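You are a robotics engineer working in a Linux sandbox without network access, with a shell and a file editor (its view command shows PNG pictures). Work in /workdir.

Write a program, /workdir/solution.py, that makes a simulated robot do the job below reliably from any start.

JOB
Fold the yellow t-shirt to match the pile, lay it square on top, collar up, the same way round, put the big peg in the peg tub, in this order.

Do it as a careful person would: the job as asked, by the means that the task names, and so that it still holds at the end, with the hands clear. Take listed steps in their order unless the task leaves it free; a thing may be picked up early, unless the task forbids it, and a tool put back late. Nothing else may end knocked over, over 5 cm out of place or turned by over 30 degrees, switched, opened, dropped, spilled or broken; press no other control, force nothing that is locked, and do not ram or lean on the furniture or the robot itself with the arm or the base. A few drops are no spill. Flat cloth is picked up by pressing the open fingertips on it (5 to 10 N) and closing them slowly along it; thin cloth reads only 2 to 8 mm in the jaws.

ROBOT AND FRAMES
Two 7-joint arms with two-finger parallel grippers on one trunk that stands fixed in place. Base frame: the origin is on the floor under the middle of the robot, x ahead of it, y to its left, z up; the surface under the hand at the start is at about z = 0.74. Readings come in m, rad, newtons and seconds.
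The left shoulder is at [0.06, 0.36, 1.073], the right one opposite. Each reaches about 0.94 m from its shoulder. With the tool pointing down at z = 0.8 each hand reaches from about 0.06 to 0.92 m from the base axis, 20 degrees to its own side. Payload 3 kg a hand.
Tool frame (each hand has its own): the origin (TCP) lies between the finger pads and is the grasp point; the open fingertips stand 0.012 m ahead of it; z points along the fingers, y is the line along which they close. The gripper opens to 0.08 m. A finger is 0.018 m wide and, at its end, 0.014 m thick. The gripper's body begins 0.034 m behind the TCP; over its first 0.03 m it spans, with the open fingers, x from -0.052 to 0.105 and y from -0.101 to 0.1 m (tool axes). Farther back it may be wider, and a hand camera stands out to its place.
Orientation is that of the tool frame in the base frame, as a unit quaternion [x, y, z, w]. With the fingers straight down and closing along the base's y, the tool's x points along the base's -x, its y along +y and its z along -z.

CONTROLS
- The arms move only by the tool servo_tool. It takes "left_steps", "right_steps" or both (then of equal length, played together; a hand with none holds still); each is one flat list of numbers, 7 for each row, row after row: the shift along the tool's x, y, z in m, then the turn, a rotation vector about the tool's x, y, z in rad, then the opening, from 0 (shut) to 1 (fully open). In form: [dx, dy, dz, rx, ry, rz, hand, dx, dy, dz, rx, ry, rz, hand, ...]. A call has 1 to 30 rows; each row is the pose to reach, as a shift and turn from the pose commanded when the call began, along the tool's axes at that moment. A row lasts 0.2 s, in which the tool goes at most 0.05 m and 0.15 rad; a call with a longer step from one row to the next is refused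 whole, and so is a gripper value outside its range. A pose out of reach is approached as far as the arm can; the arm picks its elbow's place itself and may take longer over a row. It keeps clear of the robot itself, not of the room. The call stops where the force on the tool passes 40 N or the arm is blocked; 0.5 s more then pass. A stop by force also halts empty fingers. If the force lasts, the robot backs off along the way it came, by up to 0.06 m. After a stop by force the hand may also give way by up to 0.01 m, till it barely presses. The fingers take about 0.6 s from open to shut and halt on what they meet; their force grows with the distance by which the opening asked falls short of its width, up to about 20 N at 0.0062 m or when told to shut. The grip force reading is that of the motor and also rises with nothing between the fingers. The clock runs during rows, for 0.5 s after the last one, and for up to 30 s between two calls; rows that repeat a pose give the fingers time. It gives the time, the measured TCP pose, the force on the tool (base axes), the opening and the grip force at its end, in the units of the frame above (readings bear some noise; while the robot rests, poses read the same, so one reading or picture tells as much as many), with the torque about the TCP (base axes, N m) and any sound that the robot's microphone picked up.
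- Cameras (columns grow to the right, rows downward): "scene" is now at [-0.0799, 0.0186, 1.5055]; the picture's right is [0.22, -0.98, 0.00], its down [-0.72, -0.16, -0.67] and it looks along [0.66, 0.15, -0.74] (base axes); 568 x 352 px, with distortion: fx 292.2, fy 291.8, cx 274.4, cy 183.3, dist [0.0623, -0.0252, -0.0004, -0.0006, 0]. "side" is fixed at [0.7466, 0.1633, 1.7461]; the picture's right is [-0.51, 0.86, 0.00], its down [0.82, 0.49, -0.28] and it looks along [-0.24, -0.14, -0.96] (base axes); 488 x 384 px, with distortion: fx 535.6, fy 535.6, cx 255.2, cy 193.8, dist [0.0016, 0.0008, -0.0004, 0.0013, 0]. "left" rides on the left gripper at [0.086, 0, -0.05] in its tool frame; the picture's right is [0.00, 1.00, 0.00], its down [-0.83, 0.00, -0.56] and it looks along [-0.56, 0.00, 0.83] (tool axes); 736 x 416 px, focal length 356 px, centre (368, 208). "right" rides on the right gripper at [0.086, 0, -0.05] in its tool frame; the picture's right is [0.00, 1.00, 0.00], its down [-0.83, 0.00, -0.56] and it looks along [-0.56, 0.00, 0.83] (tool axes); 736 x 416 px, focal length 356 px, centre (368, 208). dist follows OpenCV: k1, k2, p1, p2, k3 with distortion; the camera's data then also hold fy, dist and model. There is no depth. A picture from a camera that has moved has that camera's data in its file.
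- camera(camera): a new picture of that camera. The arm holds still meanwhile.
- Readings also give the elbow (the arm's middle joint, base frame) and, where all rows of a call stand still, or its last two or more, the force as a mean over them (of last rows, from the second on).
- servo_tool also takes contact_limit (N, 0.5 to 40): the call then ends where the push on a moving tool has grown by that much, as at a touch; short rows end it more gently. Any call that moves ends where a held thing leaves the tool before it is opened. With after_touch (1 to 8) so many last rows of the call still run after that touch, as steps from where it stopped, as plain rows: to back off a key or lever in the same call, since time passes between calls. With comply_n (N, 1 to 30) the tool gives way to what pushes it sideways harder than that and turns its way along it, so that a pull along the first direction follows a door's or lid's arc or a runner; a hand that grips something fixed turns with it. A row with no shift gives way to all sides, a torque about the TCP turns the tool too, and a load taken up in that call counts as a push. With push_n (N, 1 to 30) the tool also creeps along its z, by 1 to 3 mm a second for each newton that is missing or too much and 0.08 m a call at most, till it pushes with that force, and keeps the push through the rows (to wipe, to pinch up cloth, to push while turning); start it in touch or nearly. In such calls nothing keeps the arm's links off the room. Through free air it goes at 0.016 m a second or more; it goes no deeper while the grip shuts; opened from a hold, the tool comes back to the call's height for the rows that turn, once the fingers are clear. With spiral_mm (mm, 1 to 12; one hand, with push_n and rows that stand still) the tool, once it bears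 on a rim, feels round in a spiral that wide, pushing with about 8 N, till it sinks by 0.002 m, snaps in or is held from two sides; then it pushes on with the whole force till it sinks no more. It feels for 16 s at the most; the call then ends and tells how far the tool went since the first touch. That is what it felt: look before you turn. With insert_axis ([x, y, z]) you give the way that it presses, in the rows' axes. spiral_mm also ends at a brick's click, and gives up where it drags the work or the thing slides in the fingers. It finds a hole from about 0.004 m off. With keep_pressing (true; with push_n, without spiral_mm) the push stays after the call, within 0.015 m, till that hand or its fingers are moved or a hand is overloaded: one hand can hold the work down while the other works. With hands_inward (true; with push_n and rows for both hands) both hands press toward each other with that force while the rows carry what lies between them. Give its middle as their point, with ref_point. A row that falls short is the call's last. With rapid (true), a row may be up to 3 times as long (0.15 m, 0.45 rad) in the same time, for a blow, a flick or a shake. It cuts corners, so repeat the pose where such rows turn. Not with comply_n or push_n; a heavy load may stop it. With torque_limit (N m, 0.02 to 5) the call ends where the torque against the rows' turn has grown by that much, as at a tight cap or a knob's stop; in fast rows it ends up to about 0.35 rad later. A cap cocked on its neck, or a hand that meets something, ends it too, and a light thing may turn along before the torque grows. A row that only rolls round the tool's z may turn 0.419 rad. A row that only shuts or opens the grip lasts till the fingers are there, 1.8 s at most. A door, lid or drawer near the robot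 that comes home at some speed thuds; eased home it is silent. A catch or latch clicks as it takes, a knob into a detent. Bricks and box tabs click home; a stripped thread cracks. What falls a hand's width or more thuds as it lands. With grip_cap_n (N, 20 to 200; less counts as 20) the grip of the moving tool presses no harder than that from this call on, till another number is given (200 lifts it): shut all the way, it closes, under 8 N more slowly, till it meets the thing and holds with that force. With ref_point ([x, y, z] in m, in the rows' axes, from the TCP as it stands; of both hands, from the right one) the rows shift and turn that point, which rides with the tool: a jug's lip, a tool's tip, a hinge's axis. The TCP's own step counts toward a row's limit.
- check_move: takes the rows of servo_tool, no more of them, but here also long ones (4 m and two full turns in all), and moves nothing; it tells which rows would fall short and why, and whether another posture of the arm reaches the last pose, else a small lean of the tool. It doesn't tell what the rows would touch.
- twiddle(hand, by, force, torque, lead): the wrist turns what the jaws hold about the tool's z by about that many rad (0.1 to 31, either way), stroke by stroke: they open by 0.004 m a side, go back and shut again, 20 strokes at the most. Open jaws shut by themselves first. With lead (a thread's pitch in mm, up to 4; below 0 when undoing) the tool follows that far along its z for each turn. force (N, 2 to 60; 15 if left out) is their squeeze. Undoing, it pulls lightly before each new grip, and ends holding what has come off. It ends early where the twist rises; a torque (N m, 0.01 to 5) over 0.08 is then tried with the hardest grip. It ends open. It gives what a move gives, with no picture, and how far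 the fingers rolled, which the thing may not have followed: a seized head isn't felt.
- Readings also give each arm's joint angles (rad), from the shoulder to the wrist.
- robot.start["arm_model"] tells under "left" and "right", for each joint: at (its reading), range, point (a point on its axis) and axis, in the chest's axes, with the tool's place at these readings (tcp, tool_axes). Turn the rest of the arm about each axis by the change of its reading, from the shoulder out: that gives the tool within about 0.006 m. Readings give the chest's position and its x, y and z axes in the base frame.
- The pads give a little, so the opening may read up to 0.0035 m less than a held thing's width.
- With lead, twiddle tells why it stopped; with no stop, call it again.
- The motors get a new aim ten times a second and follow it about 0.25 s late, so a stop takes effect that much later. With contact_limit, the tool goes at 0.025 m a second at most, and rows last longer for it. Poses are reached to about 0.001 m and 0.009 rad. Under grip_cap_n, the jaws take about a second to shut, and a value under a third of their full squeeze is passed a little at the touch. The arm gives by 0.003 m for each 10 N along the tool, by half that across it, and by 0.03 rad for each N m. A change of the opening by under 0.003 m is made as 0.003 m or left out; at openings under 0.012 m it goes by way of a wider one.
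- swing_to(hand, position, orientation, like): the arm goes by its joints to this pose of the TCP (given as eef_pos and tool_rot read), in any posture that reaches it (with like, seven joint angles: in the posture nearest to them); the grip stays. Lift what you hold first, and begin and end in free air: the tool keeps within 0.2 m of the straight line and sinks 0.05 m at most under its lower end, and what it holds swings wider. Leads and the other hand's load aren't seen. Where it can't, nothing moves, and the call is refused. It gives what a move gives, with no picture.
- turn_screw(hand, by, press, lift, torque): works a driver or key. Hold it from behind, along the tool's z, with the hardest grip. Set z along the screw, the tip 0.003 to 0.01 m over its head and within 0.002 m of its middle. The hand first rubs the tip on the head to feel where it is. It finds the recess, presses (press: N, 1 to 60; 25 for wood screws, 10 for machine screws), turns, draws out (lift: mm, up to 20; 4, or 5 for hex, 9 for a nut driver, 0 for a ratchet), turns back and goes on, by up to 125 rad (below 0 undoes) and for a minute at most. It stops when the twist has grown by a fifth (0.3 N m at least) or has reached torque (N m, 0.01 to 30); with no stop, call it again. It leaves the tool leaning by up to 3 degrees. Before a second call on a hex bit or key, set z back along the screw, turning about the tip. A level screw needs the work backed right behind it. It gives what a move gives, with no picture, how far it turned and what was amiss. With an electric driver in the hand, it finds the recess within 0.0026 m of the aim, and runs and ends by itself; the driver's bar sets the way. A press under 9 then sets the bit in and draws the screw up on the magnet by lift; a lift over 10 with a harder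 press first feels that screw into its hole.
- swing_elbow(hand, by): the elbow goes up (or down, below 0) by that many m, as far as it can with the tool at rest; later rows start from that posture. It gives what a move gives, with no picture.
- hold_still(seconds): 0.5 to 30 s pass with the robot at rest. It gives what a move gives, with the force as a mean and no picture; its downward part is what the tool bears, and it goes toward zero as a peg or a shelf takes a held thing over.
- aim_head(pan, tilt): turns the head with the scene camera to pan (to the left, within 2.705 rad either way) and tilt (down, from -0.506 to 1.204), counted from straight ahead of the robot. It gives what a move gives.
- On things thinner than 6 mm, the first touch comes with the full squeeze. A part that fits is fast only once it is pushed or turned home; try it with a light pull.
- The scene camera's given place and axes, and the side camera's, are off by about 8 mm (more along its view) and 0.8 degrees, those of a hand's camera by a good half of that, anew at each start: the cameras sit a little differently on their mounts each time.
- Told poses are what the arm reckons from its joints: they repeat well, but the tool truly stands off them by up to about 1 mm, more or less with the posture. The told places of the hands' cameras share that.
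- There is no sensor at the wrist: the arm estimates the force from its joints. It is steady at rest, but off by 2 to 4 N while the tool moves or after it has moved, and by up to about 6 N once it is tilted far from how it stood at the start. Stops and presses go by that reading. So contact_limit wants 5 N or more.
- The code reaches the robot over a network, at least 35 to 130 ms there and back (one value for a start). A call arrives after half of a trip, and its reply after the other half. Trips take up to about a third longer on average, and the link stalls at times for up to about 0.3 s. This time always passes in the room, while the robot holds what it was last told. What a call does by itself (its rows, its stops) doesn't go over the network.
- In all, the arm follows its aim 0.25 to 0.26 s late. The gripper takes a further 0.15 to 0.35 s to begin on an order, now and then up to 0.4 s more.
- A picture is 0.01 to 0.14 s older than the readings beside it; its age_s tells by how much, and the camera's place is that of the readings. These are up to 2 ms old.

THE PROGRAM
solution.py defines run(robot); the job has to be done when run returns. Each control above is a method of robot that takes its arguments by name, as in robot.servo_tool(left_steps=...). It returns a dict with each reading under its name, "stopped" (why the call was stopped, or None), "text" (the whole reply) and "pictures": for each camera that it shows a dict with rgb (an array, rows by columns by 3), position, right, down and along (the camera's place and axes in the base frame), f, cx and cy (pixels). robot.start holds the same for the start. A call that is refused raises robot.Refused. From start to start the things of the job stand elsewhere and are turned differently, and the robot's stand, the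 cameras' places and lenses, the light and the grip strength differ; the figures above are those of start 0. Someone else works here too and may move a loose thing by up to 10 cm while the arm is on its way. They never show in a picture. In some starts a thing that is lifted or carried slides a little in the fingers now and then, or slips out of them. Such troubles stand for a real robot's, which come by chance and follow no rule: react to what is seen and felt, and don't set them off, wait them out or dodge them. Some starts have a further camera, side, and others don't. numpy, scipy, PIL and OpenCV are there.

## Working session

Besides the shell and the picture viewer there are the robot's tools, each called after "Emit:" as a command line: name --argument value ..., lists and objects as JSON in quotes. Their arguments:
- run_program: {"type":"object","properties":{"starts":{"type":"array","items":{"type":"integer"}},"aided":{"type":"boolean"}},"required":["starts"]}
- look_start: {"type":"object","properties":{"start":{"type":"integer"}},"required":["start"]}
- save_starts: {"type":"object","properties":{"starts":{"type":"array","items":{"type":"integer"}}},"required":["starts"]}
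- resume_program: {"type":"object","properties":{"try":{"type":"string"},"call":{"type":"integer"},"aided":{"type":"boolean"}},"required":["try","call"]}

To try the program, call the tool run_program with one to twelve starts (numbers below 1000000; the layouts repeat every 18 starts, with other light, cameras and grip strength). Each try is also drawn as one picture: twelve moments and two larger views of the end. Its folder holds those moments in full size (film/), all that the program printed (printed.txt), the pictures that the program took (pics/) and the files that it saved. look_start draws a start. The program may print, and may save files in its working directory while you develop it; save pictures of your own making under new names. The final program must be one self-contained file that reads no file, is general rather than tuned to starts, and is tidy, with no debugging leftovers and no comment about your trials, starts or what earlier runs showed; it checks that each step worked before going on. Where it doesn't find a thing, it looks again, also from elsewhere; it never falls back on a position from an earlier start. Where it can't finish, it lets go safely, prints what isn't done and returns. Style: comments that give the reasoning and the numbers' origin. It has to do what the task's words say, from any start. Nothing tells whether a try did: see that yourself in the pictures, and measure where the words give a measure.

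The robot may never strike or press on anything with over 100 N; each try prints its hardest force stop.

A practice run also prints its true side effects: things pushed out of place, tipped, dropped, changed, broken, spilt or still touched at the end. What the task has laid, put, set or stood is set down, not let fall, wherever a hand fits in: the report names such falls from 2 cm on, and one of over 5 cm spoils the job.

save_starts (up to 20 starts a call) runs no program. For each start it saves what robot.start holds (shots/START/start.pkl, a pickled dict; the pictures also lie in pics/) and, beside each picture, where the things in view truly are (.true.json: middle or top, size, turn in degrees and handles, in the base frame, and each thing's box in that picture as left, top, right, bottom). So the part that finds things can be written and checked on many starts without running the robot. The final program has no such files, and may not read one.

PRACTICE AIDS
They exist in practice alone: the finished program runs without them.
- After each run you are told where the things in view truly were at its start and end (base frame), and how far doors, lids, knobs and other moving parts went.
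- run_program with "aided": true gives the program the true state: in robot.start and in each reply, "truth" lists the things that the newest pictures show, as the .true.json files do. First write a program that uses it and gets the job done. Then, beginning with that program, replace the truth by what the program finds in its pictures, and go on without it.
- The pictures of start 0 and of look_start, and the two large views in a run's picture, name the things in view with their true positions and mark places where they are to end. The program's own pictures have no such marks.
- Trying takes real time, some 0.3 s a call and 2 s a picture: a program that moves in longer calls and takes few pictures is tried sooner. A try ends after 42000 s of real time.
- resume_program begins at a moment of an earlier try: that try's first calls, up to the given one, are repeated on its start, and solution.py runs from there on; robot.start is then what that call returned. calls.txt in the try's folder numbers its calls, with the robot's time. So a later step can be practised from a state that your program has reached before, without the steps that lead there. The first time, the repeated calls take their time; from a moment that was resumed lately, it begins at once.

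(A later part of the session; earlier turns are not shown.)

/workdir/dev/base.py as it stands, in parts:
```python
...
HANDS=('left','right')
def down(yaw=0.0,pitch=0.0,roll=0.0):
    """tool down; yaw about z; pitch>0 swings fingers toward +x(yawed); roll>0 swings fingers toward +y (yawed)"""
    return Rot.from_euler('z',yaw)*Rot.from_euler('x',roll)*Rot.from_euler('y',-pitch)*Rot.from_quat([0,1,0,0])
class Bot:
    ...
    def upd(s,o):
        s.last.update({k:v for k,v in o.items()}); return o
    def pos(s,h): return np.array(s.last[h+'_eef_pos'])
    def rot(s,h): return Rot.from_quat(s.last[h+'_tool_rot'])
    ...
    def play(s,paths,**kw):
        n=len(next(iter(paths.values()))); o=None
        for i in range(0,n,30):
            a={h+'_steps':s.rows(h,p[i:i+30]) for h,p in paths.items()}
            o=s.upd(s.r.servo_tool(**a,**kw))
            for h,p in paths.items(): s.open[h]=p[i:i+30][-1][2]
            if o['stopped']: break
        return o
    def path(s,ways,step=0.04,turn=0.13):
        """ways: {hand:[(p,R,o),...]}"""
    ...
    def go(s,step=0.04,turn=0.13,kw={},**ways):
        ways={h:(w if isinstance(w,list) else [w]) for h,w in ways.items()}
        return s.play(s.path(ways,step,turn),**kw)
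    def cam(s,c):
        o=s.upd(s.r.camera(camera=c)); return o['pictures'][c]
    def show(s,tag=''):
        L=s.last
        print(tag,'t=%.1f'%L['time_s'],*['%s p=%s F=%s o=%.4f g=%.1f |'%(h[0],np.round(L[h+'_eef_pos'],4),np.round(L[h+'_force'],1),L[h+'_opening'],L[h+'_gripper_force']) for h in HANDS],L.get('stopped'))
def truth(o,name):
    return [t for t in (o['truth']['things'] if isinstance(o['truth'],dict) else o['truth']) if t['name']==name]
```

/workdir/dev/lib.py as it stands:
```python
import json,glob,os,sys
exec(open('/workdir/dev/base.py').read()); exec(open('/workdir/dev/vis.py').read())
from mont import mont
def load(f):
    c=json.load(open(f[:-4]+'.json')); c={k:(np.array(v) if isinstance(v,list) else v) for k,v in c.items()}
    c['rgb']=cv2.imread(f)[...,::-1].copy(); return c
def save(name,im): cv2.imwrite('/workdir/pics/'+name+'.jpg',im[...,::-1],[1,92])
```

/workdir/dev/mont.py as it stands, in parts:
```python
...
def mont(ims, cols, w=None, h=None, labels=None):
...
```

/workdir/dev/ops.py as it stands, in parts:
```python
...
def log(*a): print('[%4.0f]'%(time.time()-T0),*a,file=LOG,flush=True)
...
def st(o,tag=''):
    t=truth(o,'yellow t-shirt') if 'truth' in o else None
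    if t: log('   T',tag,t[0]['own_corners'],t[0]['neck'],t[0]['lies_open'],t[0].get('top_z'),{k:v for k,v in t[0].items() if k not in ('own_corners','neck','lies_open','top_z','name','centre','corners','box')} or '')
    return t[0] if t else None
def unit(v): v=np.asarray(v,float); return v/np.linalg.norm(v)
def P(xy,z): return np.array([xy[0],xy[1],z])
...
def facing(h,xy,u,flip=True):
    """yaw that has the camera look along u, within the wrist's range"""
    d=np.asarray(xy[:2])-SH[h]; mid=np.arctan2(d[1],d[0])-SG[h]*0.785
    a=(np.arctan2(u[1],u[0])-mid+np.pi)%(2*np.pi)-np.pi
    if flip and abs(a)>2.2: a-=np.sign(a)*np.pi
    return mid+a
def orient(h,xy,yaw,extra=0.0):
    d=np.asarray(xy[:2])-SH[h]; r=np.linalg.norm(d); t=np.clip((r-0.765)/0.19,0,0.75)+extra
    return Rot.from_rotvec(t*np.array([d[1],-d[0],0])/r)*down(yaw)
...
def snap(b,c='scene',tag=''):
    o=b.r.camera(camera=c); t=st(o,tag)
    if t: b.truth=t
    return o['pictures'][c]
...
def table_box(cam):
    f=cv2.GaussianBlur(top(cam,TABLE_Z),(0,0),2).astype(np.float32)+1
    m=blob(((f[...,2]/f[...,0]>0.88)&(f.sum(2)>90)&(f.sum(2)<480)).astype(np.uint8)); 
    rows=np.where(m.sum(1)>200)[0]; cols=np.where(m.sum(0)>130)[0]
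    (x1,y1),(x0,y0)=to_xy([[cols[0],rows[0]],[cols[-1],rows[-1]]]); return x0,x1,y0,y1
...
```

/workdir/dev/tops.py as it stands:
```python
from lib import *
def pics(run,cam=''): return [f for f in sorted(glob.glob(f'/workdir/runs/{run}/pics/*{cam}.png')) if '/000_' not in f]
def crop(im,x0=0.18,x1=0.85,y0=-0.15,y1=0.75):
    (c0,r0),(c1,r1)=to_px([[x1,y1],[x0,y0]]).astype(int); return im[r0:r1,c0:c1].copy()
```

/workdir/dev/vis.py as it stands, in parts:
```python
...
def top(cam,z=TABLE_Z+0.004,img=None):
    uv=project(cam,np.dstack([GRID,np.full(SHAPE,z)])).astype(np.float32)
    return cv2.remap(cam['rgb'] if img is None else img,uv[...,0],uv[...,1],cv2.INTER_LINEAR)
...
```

View /workdir/pics/m.jpg

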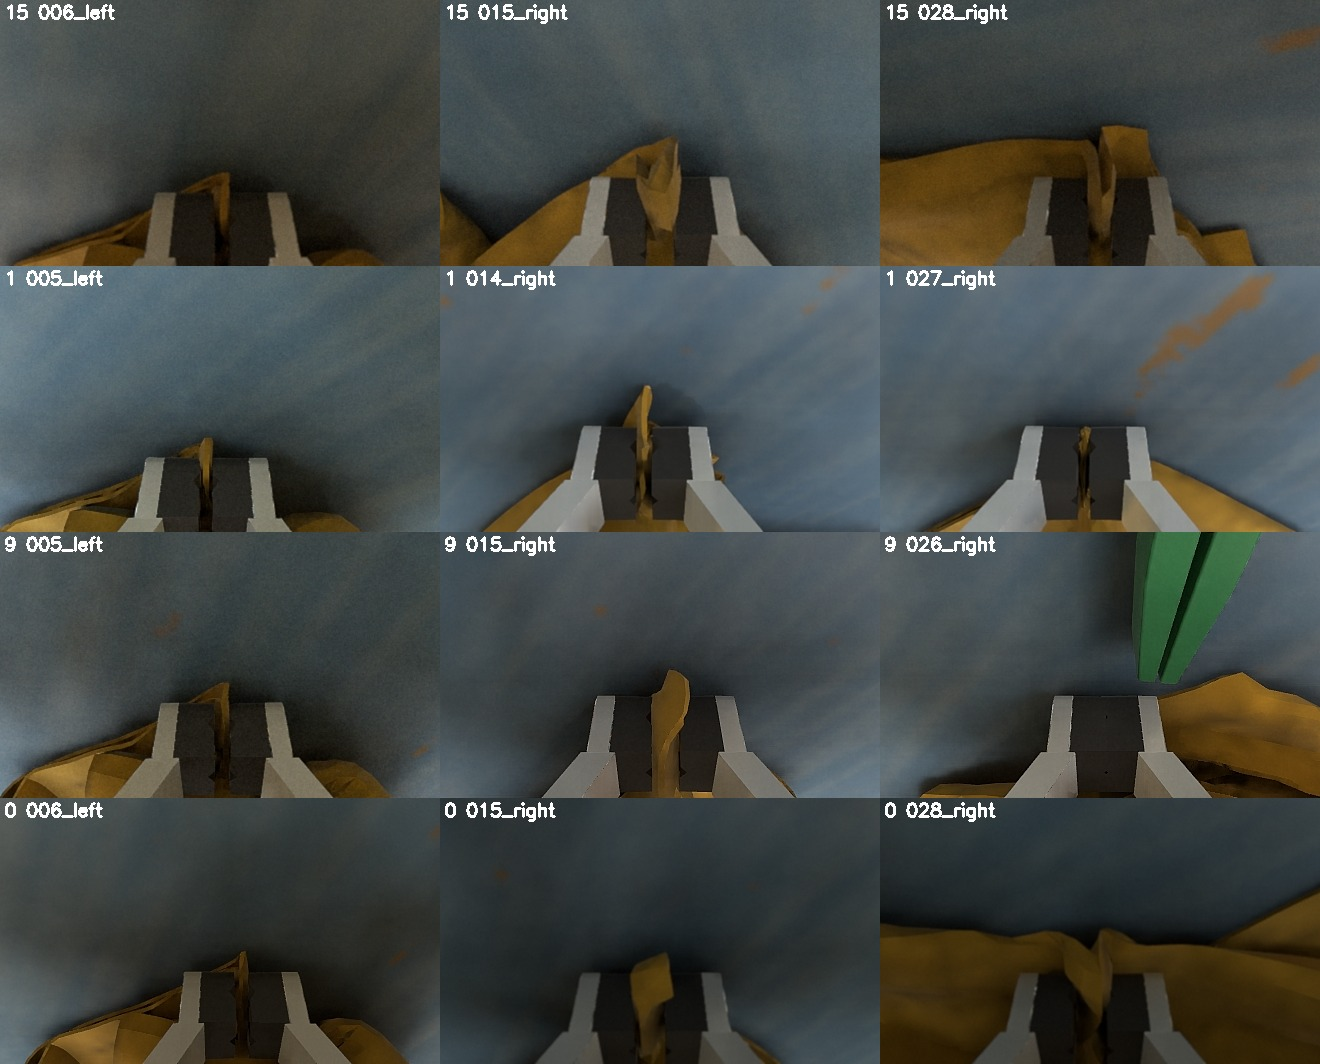

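View /workdir/pics/m2.jpg

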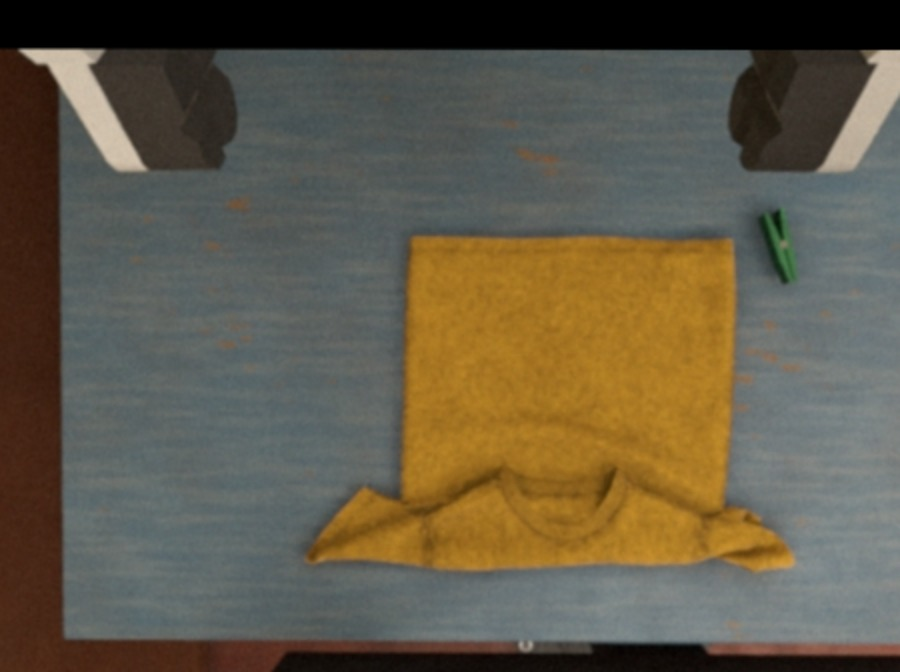

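```bash
cd /workdir; cat >> dev/ops.py <<'E'
def pinch2(b,hands,V):
    def hold(ops,dz=0.0): return {h:[(b.pos(h)+[0,0,dz],b.rot(h),b.open[h] if v is None else v) for v in ops] for h in hands}
    t=b.last['time_s']
    if V==0: b.play(hold([None,None,0,0]),push_n=7,grip_cap_n=60)
    if V==2: b.play(hold([None,None,0]),push_n=6)
    if V in(1,3):
        paths={h:[(P(b.pos(h),0.7525),b.rot(h),v) for v in [b.open[h],0,0,0]] for h in hands}
        b.play(paths,**(dict(grip_cap_n=60) if V==1 else {}))
    b.show('pinch%d %.1fs'%(V,b.last['time_s']-t))
    hands=[h for h in hands if b.last[h+'_gripper_force']<14]
    if hands:
        t=b.last['time_s']
        b.play(hold([0.16,0,0],0.001)); b.show('again %.1fs'%(b.last['time_s']-t))
def ways(*w): return {h:[k[h] for k in w] for h in w[0]}
def tilt(R,d,a):
    """swing the fingers toward horizontal direction d by a"""
    d=unit(d[:2]); return Rot.from_rotvec(a*np.array([d[1],-d[0],0]))*R
E
cat > dev/e5.py <<'E'
def oc(b): return np.array(b.truth['own_corners'])[:,:2]
def overview(b,xy,tag,right=None):
    w=dict(left=[(b.pos('left')+[0,0,0.07],),([xy[0]+0.1,xy[1],1.22],down(0,-0.6),0.5)])
    w['right']=[(b.pos('right')+[0,0,0.07],),right or ([xy[0]-0.05,-0.15,1.0],)]
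    b.go(**w,step=0.048); snap(b,'left',tag); snap(b)
def release(b,hands=HANDS,o=0.35):
    b.play({h:[(b.pos(h),b.rot(h),o)] for h in hands})
def run(robot):
    b=Bot(robot); S=truth(robot.start,'yellow t-shirt')[0]; V=[0,1,2,3,5,6,9,10,11,14,15,17].index(START)%4
    pile=truth(robot.start,'folded yellow t-shirt')[0]; peg=truth(robot.start,'big peg')[0]
    b.upd(robot.aim_head(pan=0.3,tilt=0.85)); x0,x1,y0,y1=table_box(robot.start['pictures']['scene']); log('table',x0,x1,y0,y1,V)
    yc=y1-0.43; x=x0+0.22
    c=np.array(S['own_corners'][3][:2]); u=unit(np.array(S['centre'][:2])-c)
    p=c+0.008*u; R=orient('left',p,facing('left',p,u)); RL=down(-np.pi/2); RR=down(np.pi/2)
    b.go(left=[(P(p,0.85),R,0.4),(P(p,0.759),None,None)],right=[([x,yc-0.35,0.98],RR,0.55),(None,)],step=0.048)
    pinch2(b,['left'],V)
    b.go(left=[(P(p,0.95),),([x,yc-0.2,1.31],RL),([x,yc-0.12,1.23],),([x,yc+0.1,1.03],),([x,yc+0.26,0.86],)],right=[(None,)]*4+[([x,yc-0.2,0.95],)],step=0.048); b.show('laid'); snap(b); snap(b,'right')
    c=oc(b)[2]; u=np.array([0,1.]); p=c+0.015*u+[-0.015,0]; R=orient('right',p,facing('right',p,u))
    b.go(right=[(P(p,0.80),R),(P(p,0.758),)],step=0.048); pinch2(b,['right'],V)
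    yc=max(pile['centre'][1]+0.39,peg['centre'][1]+0.23,0.12); log('yc',yc)
    def both(x,z,D,yaw=np.pi/2): return dict(left=([x,yc+D/2,z],orient('left',[x,yc+D/2],-yaw)),right=([x,yc-D/2,z],orient('right',[x,yc-D/2],yaw)))
    D=0.45; xs=x0+0.38
    b.go(**ways(both(xs-0.1,1.0,D),both(xs,1.13,D)),step=0.048); b.show('both'); snap(b)
    b.go(**ways(both(xs-0.06,1.07,D),both(x0+0.12,0.83,D),both(x0+0.04,0.765,D)),step=0.048); b.show('laid')
    release(b); overview(b,[x0+0.2,yc],'sleeves laid')
    C=oc(b); hl,hr=(C[0],C[1]) if C[0][1]>C[1][1] else (C[1],C[0]); e=unit(hl-hr); n=np.array([-e[1],e[0]])
    pl=hl-0.016*e+0.014*n; pr=hr+0.016*e+0.014*n; D=np.linalg.norm(pl-pr); log('hem',D)
    Rl=orient('left',pl,facing('left',pl,-e)); Rr=orient('right',pr,facing('right',pr,e))
    b.go(left=[(P(pl,0.80),Rl,0.45),(P(pl,0.758),)],right=[(P(pr,0.80),Rr,0.45),(P(pr,0.758),)],step=0.048); pinch2(b,HANDS,V); snap(b,'left')
    b.go(**ways(both(x0+0.3,0.95,D),both(x0+0.10,1.19,D)),step=0.048); b.show('hem up'); snap(b)
    b.go(**ways(both(x0+0.04,1.16,D),both(x0+0.12,1.08,D),both(x0+0.38,0.83,D),both(x0+0.47,0.768,D)),step=0.048); b.show('laid')
    release(b); overview(b,[x0+0.25,yc],'flat')
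    # side folds
    C=oc(b); 
    if C[0][1]<C[1][1]: C=C[[1,0,3,2]]
    hm=(C[0]+C[1])/2; ax=unit(hm-np.array(b.truth['neck'][:2])); e=np.array([-ax[1],ax[0]]); HW=0.088
    def arc(h,p,s,yaw,lean,rise):
        d=(p-hm)@e*s-HW; out=[]
        for t in np.linspace(0,np.pi,9)[1:]:
            q=p-s*e*d*(1-np.cos(t)); z=0.755+rise*d*np.sin(t)+0.012*t/np.pi
            out.append((P(q,z),tilt(orient(h,q,yaw),s*e,lean*t/np.pi)))
        return out
    lean=[0.0,0.5,0.5][[0,1,2,3,5,6,9,10,11,14,15,17].index(START)//4]
    ps=C[2]+0.022*e+0.03*ax; ph=C[1]+0.014*e-0.018*ax; ys=facing('right',ps,e); yh=facing('left',ph,-e)
    b.go(left=[(P(ph,0.80),orient('left',ph,yh),0.45),(P(ph,0.758),)],right=[(P(ps,0.80),orient('right',ps,ys),0.45),(P(ps,0.758),)],step=0.048); pinch2(b,HANDS,V)
    b.go(left=arc('left',ph,-1,yh,lean,0.7),right=arc('right',ps,-1,ys,lean,0.7),step=0.04); b.show('folded'); snap(b)
    release(b); overview(b,[x0+0.25,yc],'right side')
    ps=C[3]-0.022*e+0.03*ax; ys=facing('left',ps,-e)
    b.go(left=[(P(ps,0.80),orient('left',ps,ys),0.45),(P(ps,0.758),)],step=0.048); pinch2(b,['left'],V)
    b.go(left=arc('left',ps,1,ys,lean,0.7),step=0.04); b.show('folded')
    release(b,['left']); overview(b,[x0+0.25,yc],'left sleeve')
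    C2=oc(b); c=C2[0] if C2[0][1]>C2[1][1] else C2[1]
    ph=c-0.014*e-0.018*ax; yh=facing('left',ph,-e)
    b.go(left=[(P(ph,0.80),orient('left',ph,yh),0.45),(P(ph,0.758),)],step=0.048); pinch2(b,['left'],V)
    b.go(left=arc('left',ph,1,yh,lean,0.7),step=0.04); b.show('folded')
    release(b,['left']); overview(b,[x0+0.25,yc],'left hem'); b.show('end')
E
cat dev/base.py dev/vis.py dev/ops.py dev/e5.py > solution.py; python3 -m py_compile solution.py
```

```text
(no output)
```

Emit:
run_program --starts '[0,1,2,3,5,6,9,10,11,14,15,17]' --aided true

```text
start 0: the program ran to its end; ended at 80 s after 49 calls; force stops 0; side effects: none; picture: runs/007_start0/film.png
truly, at the start (base frame, m): yellow t-shirt middle [0.519, 0.344, 0.762], its own corners (two of the hem, then the upper outer ends) [[0.47, 0.318, 0.743], [0.523, 0.35, 0.742], [0.555, 0.283, 0.741], [0.47, 0.456, 0.742]], the middle of its top edge [0.563, 0.381, 0.742], 22% lying open; big peg middle [0.694, -0.053, 0.748], turned -11.0 degrees; peg tub top [0.65, -0.256, 0.744], turned 26.0 degrees; peg tub middle [0.65, -0.256, 0.765], turned 26.0 degrees; folded yellow t-shirt middle [0.41, -0.269, 0.771], turned -92.0 degrees; folded yellow t-shirt middle [0.409, -0.28, 0.75], turned -95.0 degrees
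truly, at the end (base frame, m): yellow t-shirt middle [0.373, 0.117, 0.75], its own corners (two of the hem, then the upper outer ends) [[0.577, 0.168, 0.758], [0.553, -0.015, 0.749], [0.294, -0.057, 0.747], [0.274, 0.194, 0.79]], the middle of its top edge [0.38, 0.161, 0.746], 52% lying open; big peg middle [0.694, -0.053, 0.748], turned -11.0 degrees; peg tub top [0.65, -0.256, 0.744], turned 26.0 degrees; folded yellow t-shirt middle [0.41, -0.269, 0.771], turned -92.0 degrees; folded yellow t-shirt middle [0.409, -0.28, 0.75], turned -95.0 degrees; peg tub middle [0.65, -0.256, 0.765], turned 26.0 degrees

start 1: the program crashed; ended at 40 s after 19 calls; force stops 0; side effects: none; picture: runs/007_start1/film.png
truly, at the start (base frame, m): yellow t-shirt middle [0.578, 0.22, 0.762], its own corners (two of the hem, then the upper outer ends) [[0.542, 0.178, 0.743], [0.579, 0.227, 0.742], [0.634, 0.178, 0.741], [0.49, 0.306, 0.741]], the middle of its top edge [0.605, 0.272, 0.742], 22% lying open; big peg middle [0.707, -0.155, 0.748], turned -16.0 degrees; peg tub top [0.68, -0.37, 0.744], turned -90.0 degrees; folded yellow t-shirt middle [0.459, -0.298, 0.771], turned -87.0 degrees; folded yellow t-shirt middle [0.46, -0.305, 0.75], turned -89.0 degrees; peg tub middle [0.68, -0.37, 0.765], turned -90.0 degrees
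truly, at the end (base frame, m): yellow t-shirt middle [0.375, 0.088, 0.746], its own corners (two of the hem, then the upper outer ends) [[0.582, 0.197, 0.742], [0.516, -0.099, 0.743], [0.332, -0.112, 0.747], [0.311, 0.352, 0.749]], the middle of its top edge [0.413, 0.115, 0.746], 65% lying open; big peg middle [0.707, -0.155, 0.748], turned -16.0 degrees; peg tub top [0.68, -0.37, 0.744], turned -90.0 degrees; folded yellow t-shirt middle [0.459, -0.298, 0.771], turned -87.0 degrees; folded yellow t-shirt middle [0.46, -0.305, 0.75], turned -89.0 degrees; peg tub middle [0.68, -0.37, 0.765], turned -90.0 degrees
Traceback (most recent call last):
  File "solution.py", line 176, in run
    b.go(left=[(P(pl,0.80),Rl,0.45),(P(pl,0.758),)],right=[(P(pr,0.80),Rr,0.45),(P(pr,0.758),)],step=0.048); pinch2(b,HANDS,V); snap(b,'left')
                                                                                                             ~~~~~~^^^^^^^^^^^
  File "solution.py", line 138, in pinch2
    b.play(paths,**(dict(grip_cap_n=60) if V==1 else {}))
    ~~~~~~^^^^^^^^^^^^^^^^^^^^^^^^^^^^^^^^^^^^^^^^^^^^^^^
  File "solution.py", line 28, in play
    o=s.upd(s.r.servo_tool(**a,**kw))
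            ~~~~~~~~~~~~~~^^^^^^^^^^
Refused: row 1 steps farther than a row can; nothing moved

start 2: the program ran to its end; ended at 122 s after 50 calls; force stops 1, the hardest at 63 N; side effects: none; picture: runs/007_start2/film.png
truly, at the start (base frame, m): yellow t-shirt middle [0.553, 0.213, 0.762], its own corners (two of the hem, then the upper outer ends) [[0.5, 0.195, 0.743], [0.557, 0.218, 0.742], [0.578, 0.147, 0.741], [0.522, 0.332, 0.742]], the middle of its top edge [0.602, 0.242, 0.742], 22% lying open; big peg middle [0.589, -0.121, 0.748], turned 52.0 degrees; peg tub top [0.68, -0.42, 0.744], turned -90.0 degrees; folded yellow t-shirt middle [0.467, -0.334, 0.771], turned -84.0 degrees; peg tub middle [0.68, -0.42, 0.765], turned -90.0 degrees; folded yellow t-shirt middle [0.469, -0.339, 0.75], turned -87.0 degrees
truly, at the end (base frame, m): yellow t-shirt middle [0.577, 0.117, 0.749], its own corners (two of the hem, then the upper outer ends) [[0.755, 0.163, 0.761], [0.779, 0.021, 0.761], [0.467, -0.026, 0.741], [0.494, 0.263, 0.741]], the middle of its top edge [0.385, 0.126, 0.742], 64% lying open; big peg middle [0.589, -0.121, 0.748], turned 52.0 degrees; peg tub top [0.68, -0.42, 0.744], turned -90.0 degrees; folded yellow t-shirt middle [0.467, -0.334, 0.771], turned -84.0 degrees; folded yellow t-shirt middle [0.469, -0.339, 0.75], turned -87.0 degrees; peg tub middle [0.68, -0.42, 0.765], turned -90.0 degrees

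start 3: the program crashed; ended at 74 s after 30 calls; force stops 0; side effects: none; picture: runs/007_start3/film.png
truly, at the start (base frame, m): yellow t-shirt middle [0.387, 0.136, 0.762], its own corners (two of the hem, then the upper outer ends) [[0.332, 0.128, 0.743], [0.392, 0.14, 0.742], [0.4, 0.067, 0.741], [0.379, 0.259, 0.742]], the middle of its top edge [0.441, 0.156, 0.742], 22% lying open; big peg middle [0.76, -0.246, 0.748], turned -3.0 degrees; peg tub top [0.58, -0.47, 0.744], turned -90.0 degrees; folded yellow t-shirt middle [0.364, -0.337, 0.771], turned -88.0 degrees; peg tub middle [0.58, -0.47, 0.765], turned -90.0 degrees; folded yellow t-shirt middle [0.364, -0.345, 0.75], turned -91.0 degrees
truly, at the end (base frame, m): yellow t-shirt middle [0.546, 0.077, 0.751], its own corners (two of the hem, then the upper outer ends) [[0.684, 0.256, 0.742], [0.675, -0.022, 0.743], [0.623, -0.001, 0.745], [0.33, 0.208, 0.744]], the middle of its top edge [0.455, 0.002, 0.751], 57% lying open; big peg middle [0.76, -0.246, 0.748], turned -3.0 degrees; peg tub top [0.58, -0.47, 0.744], turned -90.0 degrees; folded yellow t-shirt middle [0.364, -0.337, 0.771], turned -88.0 degrees; folded yellow t-shirt middle [0.364, -0.345, 0.75], turned -91.0 degrees; peg tub middle [0.58, -0.47, 0.765], turned -90.0 degrees
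Traceback (most recent call last):
  File "solution.py", line 192, in run
    b.go(left=[(P(ph,0.80),orient('left',ph,yh),0.45),(P(ph,0.758),)],right=[(P(ps,0.80),orient('right',ps,ys),0.45),(P(ps,0.758),)],step=0.048); pinch2(b,HANDS,V)
                                                                                                                                                  ~~~~~~^^^^^^^^^^^
  File "solution.py", line 138, in pinch2
    b.play(paths,**(dict(grip_cap_n=60) if V==1 else {}))
    ~~~~~~^^^^^^^^^^^^^^^^^^^^^^^^^^^^^^^^^^^^^^^^^^^^^^^
  File "solution.py", line 28, in play
    o=s.upd(s.r.servo_tool(**a,**kw))
            ~~~~~~~~~~~~~~^^^^^^^^^^
Refused: row 1 steps farther than a row can; nothing moved

start 5: the program ran to its end; ended at 111 s after 50 calls; force stops 0; side effects: none; picture: runs/007_start5/film.png
truly, at the start (base frame, m): yellow t-shirt middle [0.539, 0.325, 0.762], its own corners (two of the hem, then the upper outer ends) [[0.485, 0.312, 0.743], [0.544, 0.33, 0.742], [0.559, 0.258, 0.741], [0.518, 0.446, 0.742]], the middle of its top edge [0.591, 0.35, 0.742], 22% lying open; big peg middle [0.831, -0.209, 0.748], turned 159.0 degrees; peg tub top [0.73, -0.32, 0.744], turned -90.0 degrees; folded yellow t-shirt middle [0.52, -0.198, 0.771], turned -88.0 degrees; folded yellow t-shirt middle [0.52, -0.205, 0.75], turned -90.0 degrees; peg tub middle [0.73, -0.32, 0.765], turned -90.0 degrees
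truly, at the end (base frame, m): yellow t-shirt middle [0.617, 0.15, 0.748], its own corners (two of the hem, then the upper outer ends) [[0.768, 0.273, 0.775], [0.828, 0.042, 0.742], [0.545, -0.016, 0.741], [0.609, 0.263, 0.743]], the middle of its top edge [0.415, 0.172, 0.742], 70% lying open; big peg middle [0.831, -0.209, 0.748], turned 159.0 degrees; peg tub top [0.73, -0.32, 0.744], turned -90.0 degrees; folded yellow t-shirt middle [0.52, -0.198, 0.771], turned -88.0 degrees; folded yellow t-shirt middle [0.52, -0.205, 0.75], turned -90.0 degrees; peg tub middle [0.73, -0.32, 0.765], turned -90.0 degrees

start 6: the program crashed; ended at 88 s after 43 calls; force stops 0; side effects: none; picture: runs/007_start6/film.png
truly, at the start (base frame, m): yellow t-shirt middle [0.501, 0.388, 0.762], its own corners (two of the hem, then the upper outer ends) [[0.452, 0.36, 0.743], [0.504, 0.394, 0.742], [0.539, 0.329, 0.741], [0.447, 0.499, 0.742]], the middle of its top edge [0.543, 0.427, 0.742], 22% lying open; big peg middle [0.761, 0.065, 0.748], turned -83.0 degrees; peg tub top [0.68, -0.27, 0.744], turned -90.0 degrees; folded yellow t-shirt middle [0.46, -0.225, 0.771], turned -85.0 degrees; folded yellow t-shirt middle [0.462, -0.23, 0.75], turned -88.0 degrees
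truly, at the end (base frame, m): yellow t-shirt middle [0.565, 0.284, 0.752], its own corners (two of the hem, then the upper outer ends) [[0.726, 0.457, 0.742], [0.764, 0.227, 0.743], [0.547, 0.203, 0.755], [0.538, 0.348, 0.753]], the middle of its top edge [0.37, 0.271, 0.742], 51% lying open; big peg middle [0.761, 0.065, 0.748], turned -83.0 degrees; peg tub top [0.68, -0.27, 0.744], turned -90.0 degrees; folded yellow t-shirt middle [0.46, -0.225, 0.771], turned -85.0 degrees; folded yellow t-shirt middle [0.462, -0.23, 0.75], turned -88.0 degrees; peg tub middle [0.68, -0.27, 0.765], turned -90.0 degrees
Traceback (most recent call last):
  File "solution.py", line 201, in run
    b.go(left=[(P(ph,0.80),orient('left',ph,yh),0.45),(P(ph,0.758),)],step=0.048); pinch2(b,['left'],V)
                                                                                   ~~~~~~^^^^^^^^^^^^^^
  File "solution.py", line 138, in pinch2
    b.play(paths,**(dict(grip_cap_n=60) if V==1 else {}))
    ~~~~~~^^^^^^^^^^^^^^^^^^^^^^^^^^^^^^^^^^^^^^^^^^^^^^^
  File "solution.py", line 28, in play
    o=s.upd(s.r.servo_tool(**a,**kw))
            ~~~~~~~~~~~~~~^^^^^^^^^^
Refused: row 1 steps farther than a row can; nothing moved

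start 9: the program ran to its end; ended at 125 s after 52 calls; force stops 0; side effects: none; picture: runs/007_start9/film.png
truly, at the start (base frame, m): yellow t-shirt middle [0.433, 0.315, 0.762], its own corners (two of the hem, then the upper outer ends) [[0.382, 0.292, 0.743], [0.437, 0.32, 0.742], [0.464, 0.252, 0.741], [0.39, 0.43, 0.742]], the middle of its top edge [0.479, 0.349, 0.742], 22% lying open; big peg middle [0.616, -0.028, 0.748], turned 124.0 degrees; peg tub top [0.58, -0.37, 0.744], turned -90.0 degrees; peg tub middle [0.58, -0.37, 0.765], turned -90.0 degrees; folded yellow t-shirt middle [0.402, -0.166, 0.771], turned -103.0 degrees; folded yellow t-shirt middle [0.399, -0.176, 0.75], turned -106.0 degrees
truly, at the end (base frame, m): yellow t-shirt middle [0.484, 0.246, 0.75], its own corners (two of the hem, then the upper outer ends) [[0.662, 0.272, 0.762], [0.687, 0.185, 0.76], [0.387, 0.203, 0.749], [0.42, 0.334, 0.741]], the middle of its top edge [0.29, 0.216, 0.742], 45% lying open; big peg middle [0.616, -0.028, 0.748], turned 124.0 degrees; peg tub top [0.58, -0.37, 0.744], turned -90.0 degrees; folded yellow t-shirt middle [0.402, -0.166, 0.771], turned -103.0 degrees; folded yellow t-shirt middle [0.399, -0.176, 0.75], turned -106.0 degrees; peg tub middle [0.58, -0.37, 0.765], turned -90.0 degrees

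start 10: the program ran to its end; ended at 125 s after 51 calls; force stops 0; side effects: none; picture: runs/007_start10/film.png
truly, at the start (base frame, m): yellow t-shirt middle [0.501, 0.436, 0.762], its own corners (two of the hem, then the upper outer ends) [[0.452, 0.409, 0.743], [0.504, 0.442, 0.742], [0.538, 0.377, 0.741], [0.448, 0.547, 0.742]], the middle of its top edge [0.544, 0.474, 0.742], 22% lying open; big peg middle [0.619, -0.097, 0.748], turned -74.0 degrees; peg tub top [0.63, -0.22, 0.744], turned -90.0 degrees; folded yellow t-shirt middle [0.415, -0.152, 0.771], turned -91.0 degrees; folded yellow t-shirt middle [0.413, -0.161, 0.75], turned -93.0 degrees; peg tub middle [0.63, -0.22, 0.765], turned -90.0 degrees
truly, at the end (base frame, m): yellow t-shirt middle [0.508, 0.251, 0.75], its own corners (two of the hem, then the upper outer ends) [[0.675, 0.28, 0.758], [0.713, 0.199, 0.76], [0.433, 0.196, 0.751], [0.483, 0.345, 0.742]], the middle of its top edge [0.312, 0.243, 0.742], 44% lying open; big peg middle [0.619, -0.097, 0.748], turned -74.0 degrees; peg tub top [0.63, -0.22, 0.744], turned -90.0 degrees; folded yellow t-shirt middle [0.415, -0.152, 0.771], turned -91.0 degrees; folded yellow t-shirt middle [0.413, -0.161, 0.75], turned -93.0 degrees; peg tub middle [0.63, -0.22, 0.765], turned -90.0 degrees

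start 11: the program ran to its end; ended at 86 s after 48 calls; force stops 0; side effects: none; picture: runs/007_start11/film.png
truly, at the start (base frame, m): yellow t-shirt middle [0.56, 0.16, 0.762], its own corners (two of the hem, then the upper outer ends) [[0.521, 0.12, 0.743], [0.562, 0.167, 0.742], [0.613, 0.114, 0.741], [0.478, 0.252, 0.742]], the middle of its top edge [0.591, 0.209, 0.742], 22% lying open; big peg middle [0.563, -0.169, 0.748], turned -4.0 degrees; peg tub top [0.63, -0.47, 0.744], turned -90.0 degrees; folded yellow t-shirt middle [0.403, -0.406, 0.771], turned -88.0 degrees; folded yellow t-shirt middle [0.402, -0.414, 0.75], turned -90.0 degrees; peg tub middle [0.63, -0.47, 0.765], turned -90.0 degrees
truly, at the end (base frame, m): yellow t-shirt middle [0.399, 0.086, 0.749], its own corners (two of the hem, then the upper outer ends) [[0.59, 0.198, 0.753], [0.59, -0.024, 0.742], [0.343, -0.105, 0.741], [0.275, 0.146, 0.776]], the middle of its top edge [0.408, 0.131, 0.746], 54% lying open; big peg middle [0.563, -0.169, 0.748], turned -4.0 degrees; peg tub top [0.63, -0.47, 0.744], turned -90.0 degrees; folded yellow t-shirt middle [0.403, -0.406, 0.771], turned -88.0 degrees; folded yellow t-shirt middle [0.402, -0.414, 0.75], turned -90.0 degrees; peg tub middle [0.63, -0.47, 0.765], turned -90.0 degrees

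start 14: the program ran to its end; ended at 92 s after 47 calls; force stops 0; side effects: none; picture: runs/007_start14/film.png
truly, at the start (base frame, m): yellow t-shirt middle [0.398, 0.307, 0.762], its own corners (two of the hem, then the upper outer ends) [[0.347, 0.284, 0.743], [0.402, 0.312, 0.742], [0.429, 0.244, 0.741], [0.356, 0.423, 0.742]], the middle of its top edge [0.444, 0.341, 0.742], 22% lying open; big peg middle [0.676, 0.022, 0.748], turned -56.0 degrees; peg tub top [0.58, -0.27, 0.744], turned -90.0 degrees; peg tub middle [0.58, -0.27, 0.765], turned -90.0 degrees; folded yellow t-shirt middle [0.367, -0.24, 0.771], turned -83.0 degrees; folded yellow t-shirt middle [0.369, -0.244, 0.75], turned -86.0 degrees
truly, at the end (base frame, m): yellow t-shirt middle [0.468, 0.253, 0.75], its own corners (two of the hem, then the upper outer ends) [[0.638, 0.288, 0.757], [0.68, 0.219, 0.756], [0.427, 0.186, 0.755], [0.412, 0.369, 0.741]], the middle of its top edge [0.275, 0.24, 0.742], 50% lying open; big peg middle [0.676, 0.022, 0.748], turned -56.0 degrees; peg tub top [0.58, -0.27, 0.744], turned -90.0 degrees; folded yellow t-shirt middle [0.367, -0.24, 0.771], turned -83.0 degrees; folded yellow t-shirt middle [0.369, -0.244, 0.75], turned -86.0 degrees; peg tub middle [0.58, -0.27, 0.765], turned -90.0 degrees

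start 15: the program ran to its end; ended at 110 s after 49 calls; force stops 0; side effects: none; picture: runs/007_start15/film.png
truly, at the start (base frame, m): yellow t-shirt middle [0.392, 0.218, 0.762], its own corners (two of the hem, then the upper outer ends) [[0.341, 0.197, 0.743], [0.397, 0.223, 0.742], [0.422, 0.154, 0.741], [0.354, 0.335, 0.742]], the middle of its top edge [0.44, 0.25, 0.742], 22% lying open; big peg middle [0.593, -0.014, 0.748], turned -164.0 degrees; peg tub top [0.58, -0.37, 0.744], turned -90.0 degrees; peg tub middle [0.58, -0.37, 0.765], turned -90.0 degrees; folded yellow t-shirt middle [0.369, -0.32, 0.771], turned -88.0 degrees; folded yellow t-shirt middle [0.368, -0.327, 0.75], turned -90.0 degrees
truly, at the end (base frame, m): yellow t-shirt middle [0.481, 0.215, 0.75], its own corners (two of the hem, then the upper outer ends) [[0.645, 0.261, 0.763], [0.679, 0.163, 0.763], [0.445, 0.165, 0.754], [0.452, 0.32, 0.741]], the middle of its top edge [0.282, 0.203, 0.743], 48% lying open; big peg middle [0.593, -0.014, 0.748], turned -164.0 degrees; peg tub top [0.58, -0.37, 0.744], turned -90.0 degrees; folded yellow t-shirt middle [0.369, -0.32, 0.771], turned -88.0 degrees; folded yellow t-shirt middle [0.368, -0.327, 0.75], turned -90.0 degrees; peg tub middle [0.58, -0.37, 0.765], turned -90.0 degrees

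start 17: the program ran to its end; ended at 96 s after 47 calls; force stops 0; side effects: none; picture: runs/007_start17/film.png
truly, at the start (base frame, m): yellow t-shirt middle [0.627, 0.283, 0.762], its own corners (two of the hem, then the upper outer ends) [[0.572, 0.272, 0.743], [0.632, 0.288, 0.742], [0.645, 0.216, 0.741], [0.609, 0.405, 0.742]], the middle of its top edge [0.679, 0.308, 0.742], 22% lying open; big peg middle [0.811, -0.098, 0.748], turned -65.0 degrees; peg tub top [0.73, -0.32, 0.744], turned -90.0 degrees; folded yellow t-shirt middle [0.52, -0.155, 0.771], turned -88.0 degrees; folded yellow t-shirt middle [0.52, -0.162, 0.75], turned -90.0 degrees; peg tub middle [0.73, -0.32, 0.765], turned -90.0 degrees
truly, at the end (base frame, m): yellow t-shirt middle [0.607, 0.206, 0.747], its own corners (two of the hem, then the upper outer ends) [[0.789, 0.283, 0.763], [0.828, 0.084, 0.748], [0.535, 0.033, 0.741], [0.57, 0.336, 0.744]], the middle of its top edge [0.414, 0.222, 0.742], 72% lying open; big peg middle [0.811, -0.098, 0.748], turned -65.0 degrees; peg tub top [0.73, -0.32, 0.744], turned -90.0 degrees; folded yellow t-shirt middle [0.52, -0.155, 0.771], turned -88.0 degrees; folded yellow t-shirt middle [0.52, -0.162, 0.75], turned -90.0 degrees; peg tub middle [0.73, -0.32, 0.765], turned -90.0 degrees
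```

```bash
cd /workdir; for s in 0 5 11 1 6 14 2 9 15 3 10 17; do echo -n "$s: "; grep -E 'pinch|again|stopped' runs/007_start$s/log.txt | sed -E 's/^\[ *[0-9]+\] //; s/t=[0-9.]* //; s/[lr] \[[^]]*\] F\[[^]]*\]//g; s/o[0-9]{2}\.[0-9] g[01] //g; s/\|//g; s/  */ /g' | tr '\n' ';'; echo; done
```

```text
0: pinch0 6.2s o4.0 g3 ;again 1.5s o3.0 g20 ;pinch0 6.2s o3.0 g20 o7.3 g5 ;again 6.1s o3.0 g20 o6.2 g8 ;pinch0 2.0s o0.0 g16 o0.0 g15 ;pinch0 2.1s o0.0 g16 o0.0 g16 ;pinch0 3.4s o4.0 g20 ;pinch0 1.6s o0.0 g15 ;
5: pinch0 6.2s o4.2 g4 ;again 1.6s o3.2 g26 ;pinch0 2.6s o3.0 g26 o3.6 g26 ;pinch0 6.2s o3.6 g25 o8.0 g4 ;again 1.5s o3.6 g26 o4.8 g7 ;pinch0 2.8s o2.4 g20 o4.4 g26 ;pinch0 2.2s o3.0 g26 ;pinch0 2.0s o2.2 g26 ;
11: pinch0 1.8s o3.0 g33 ;pinch0 2.7s o3.0 g33 o4.5 g33 ;pinch0 2.2s o0.0 g26 o0.0 g26 ;pinch0 2.4s o0.0 g25 o0.0 g26 ;pinch0 2.4s o3.6 g32 ;pinch0 6.2s o6.3 g4 ;again 1.9s o3.6 g33 ;
1: pinch1 6.2s o4.1 g3 ;again 1.6s o3.0 g28 ;pinch1 6.2s o2.8 g28 o7.0 g9 ;again 1.4s o2.8 g28 o4.9 g7 ;
6: pinch1 2.9s o2.6 g42 ;pinch1 3.6s o2.6 g42 o3.7 g42 ;pinch1 6.2s o7.0 g4 o3.0 g40 ;again 1.5s o4.3 g9 o3.0 g40 ;pinch1 2.8s o3.2 g34 o4.5 g42 ;pinch1 1.8s o3.0 g42 ;
14: pinch1 2.0s o2.7 g41 ;pinch1 3.1s o2.7 g42 o3.6 g41 ;pinch1 2.0s o3.0 g41 o2.7 g41 ;pinch1 3.2s o2.4 g41 o3.9 g41 ;pinch1 2.9s o3.3 g35 ;pinch1 2.4s o3.0 g40 ;
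2: pinch2 5.9s o4.2 g5 ;again 1.6s o3.0 g25 ;pinch2 6.0s o3.0 g26 o6.6 g5 ;again 1.5s o3.0 g25 o6.0 g8 ;pinch2 2.8s o3.0 g25 o3.9 g20 ;pinch2 2.9s o2.7 g25 o3.6 g25 ;pinch2 2.2s o2.4 g25 ;pinch2 6.0s o4.5 g4 ;again 6.1s o4.2 g4 ;
9: pinch2 5.9s o4.0 g4 ;again 1.4s o3.0 g29 ;pinch2 6.0s o3.0 g29 o6.2 g8 ;again 1.5s o3.0 g29 o4.9 g29 ;pinch2 1.8s o2.9 g29 o3.2 g29 ;pinch2 6.0s o3.6 g22 o6.5 g4 ;again 1.5s o3.6 g22 o4.3 g29 ;pinch2 2.7s o3.1 g29 ;pinch2 6.0s o6.9 g4 ;again 1.7s o3.5 g29 ;
15: pinch2 6.0s o4.0 g6 ;again 6.0s o3.8 g5 ;pinch2 5.9s o3.6 g6 o4.8 g11 ;again 1.6s o3.6 g5 o4.0 g38 ;pinch2 2.2s o3.2 g38 o3.2 g32 ;pinch2 2.5s o3.6 g35 o3.6 g28 ;pinch2 2.1s o3.0 g38 ;pinch2 1.6s o3.0 g38 ;
3: pinch3 6.2s o3.1 g6 ;again 1.7s o2.7 g22 ;pinch3 6.3s o2.7 g22 o6.6 g9 ;again 2.0s o2.7 g21 o4.3 g22 ;pinch3 6.5s o7.4 g4 o6.2 g14 ;again 6.0s o4.7 g5 o6.2 g14 ;
10: pinch3 6.7s o4.0 g6 ;again 1.5s o3.1 g26 ;pinch3 3.2s o3.1 g25 o4.6 g25 ;pinch3 6.5s o3.6 g25 o7.9 g3 ;again 6.1s o3.6 g24 o4.6 g6 ;pinch3 6.1s o8.1 g4 o6.2 g7 ;again 1.6s o4.7 g6 o4.7 g26 ;pinch3 6.4s o6.0 g3 ;again 6.3s o5.1 g3 ;pinch3 2.4s o3.6 g21 ;
17: pinch3 2.7s o3.0 g26 ;pinch3 2.4s o3.0 g25 o3.5 g26 ;pinch3 1.8s o3.5 g26 o2.8 g26 ;pinch3 1.7s o0.0 g18 o4.1 g26 ;pinch3 2.0s o3.5 g26 ;pinch3 2.3s o3.0 g26 ;
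```

```bash
cd /workdir/dev; python3 -c "
from tops import *
ims=[];L=[]
for s in (9,10,14,15,2,17):
    r=f'007_start{s}'; S=pics(r,'left')
    for f in [S[0]]+S[2:]:
        c=load(f); ims.append(crop(top(c),0.2,0.88,-0.08,0.56)); L.append(f'{s} '+os.path.basename(f)[:3])
save('m',mont(ims,5,320,340,L))
"
```

```text
(no output)
```

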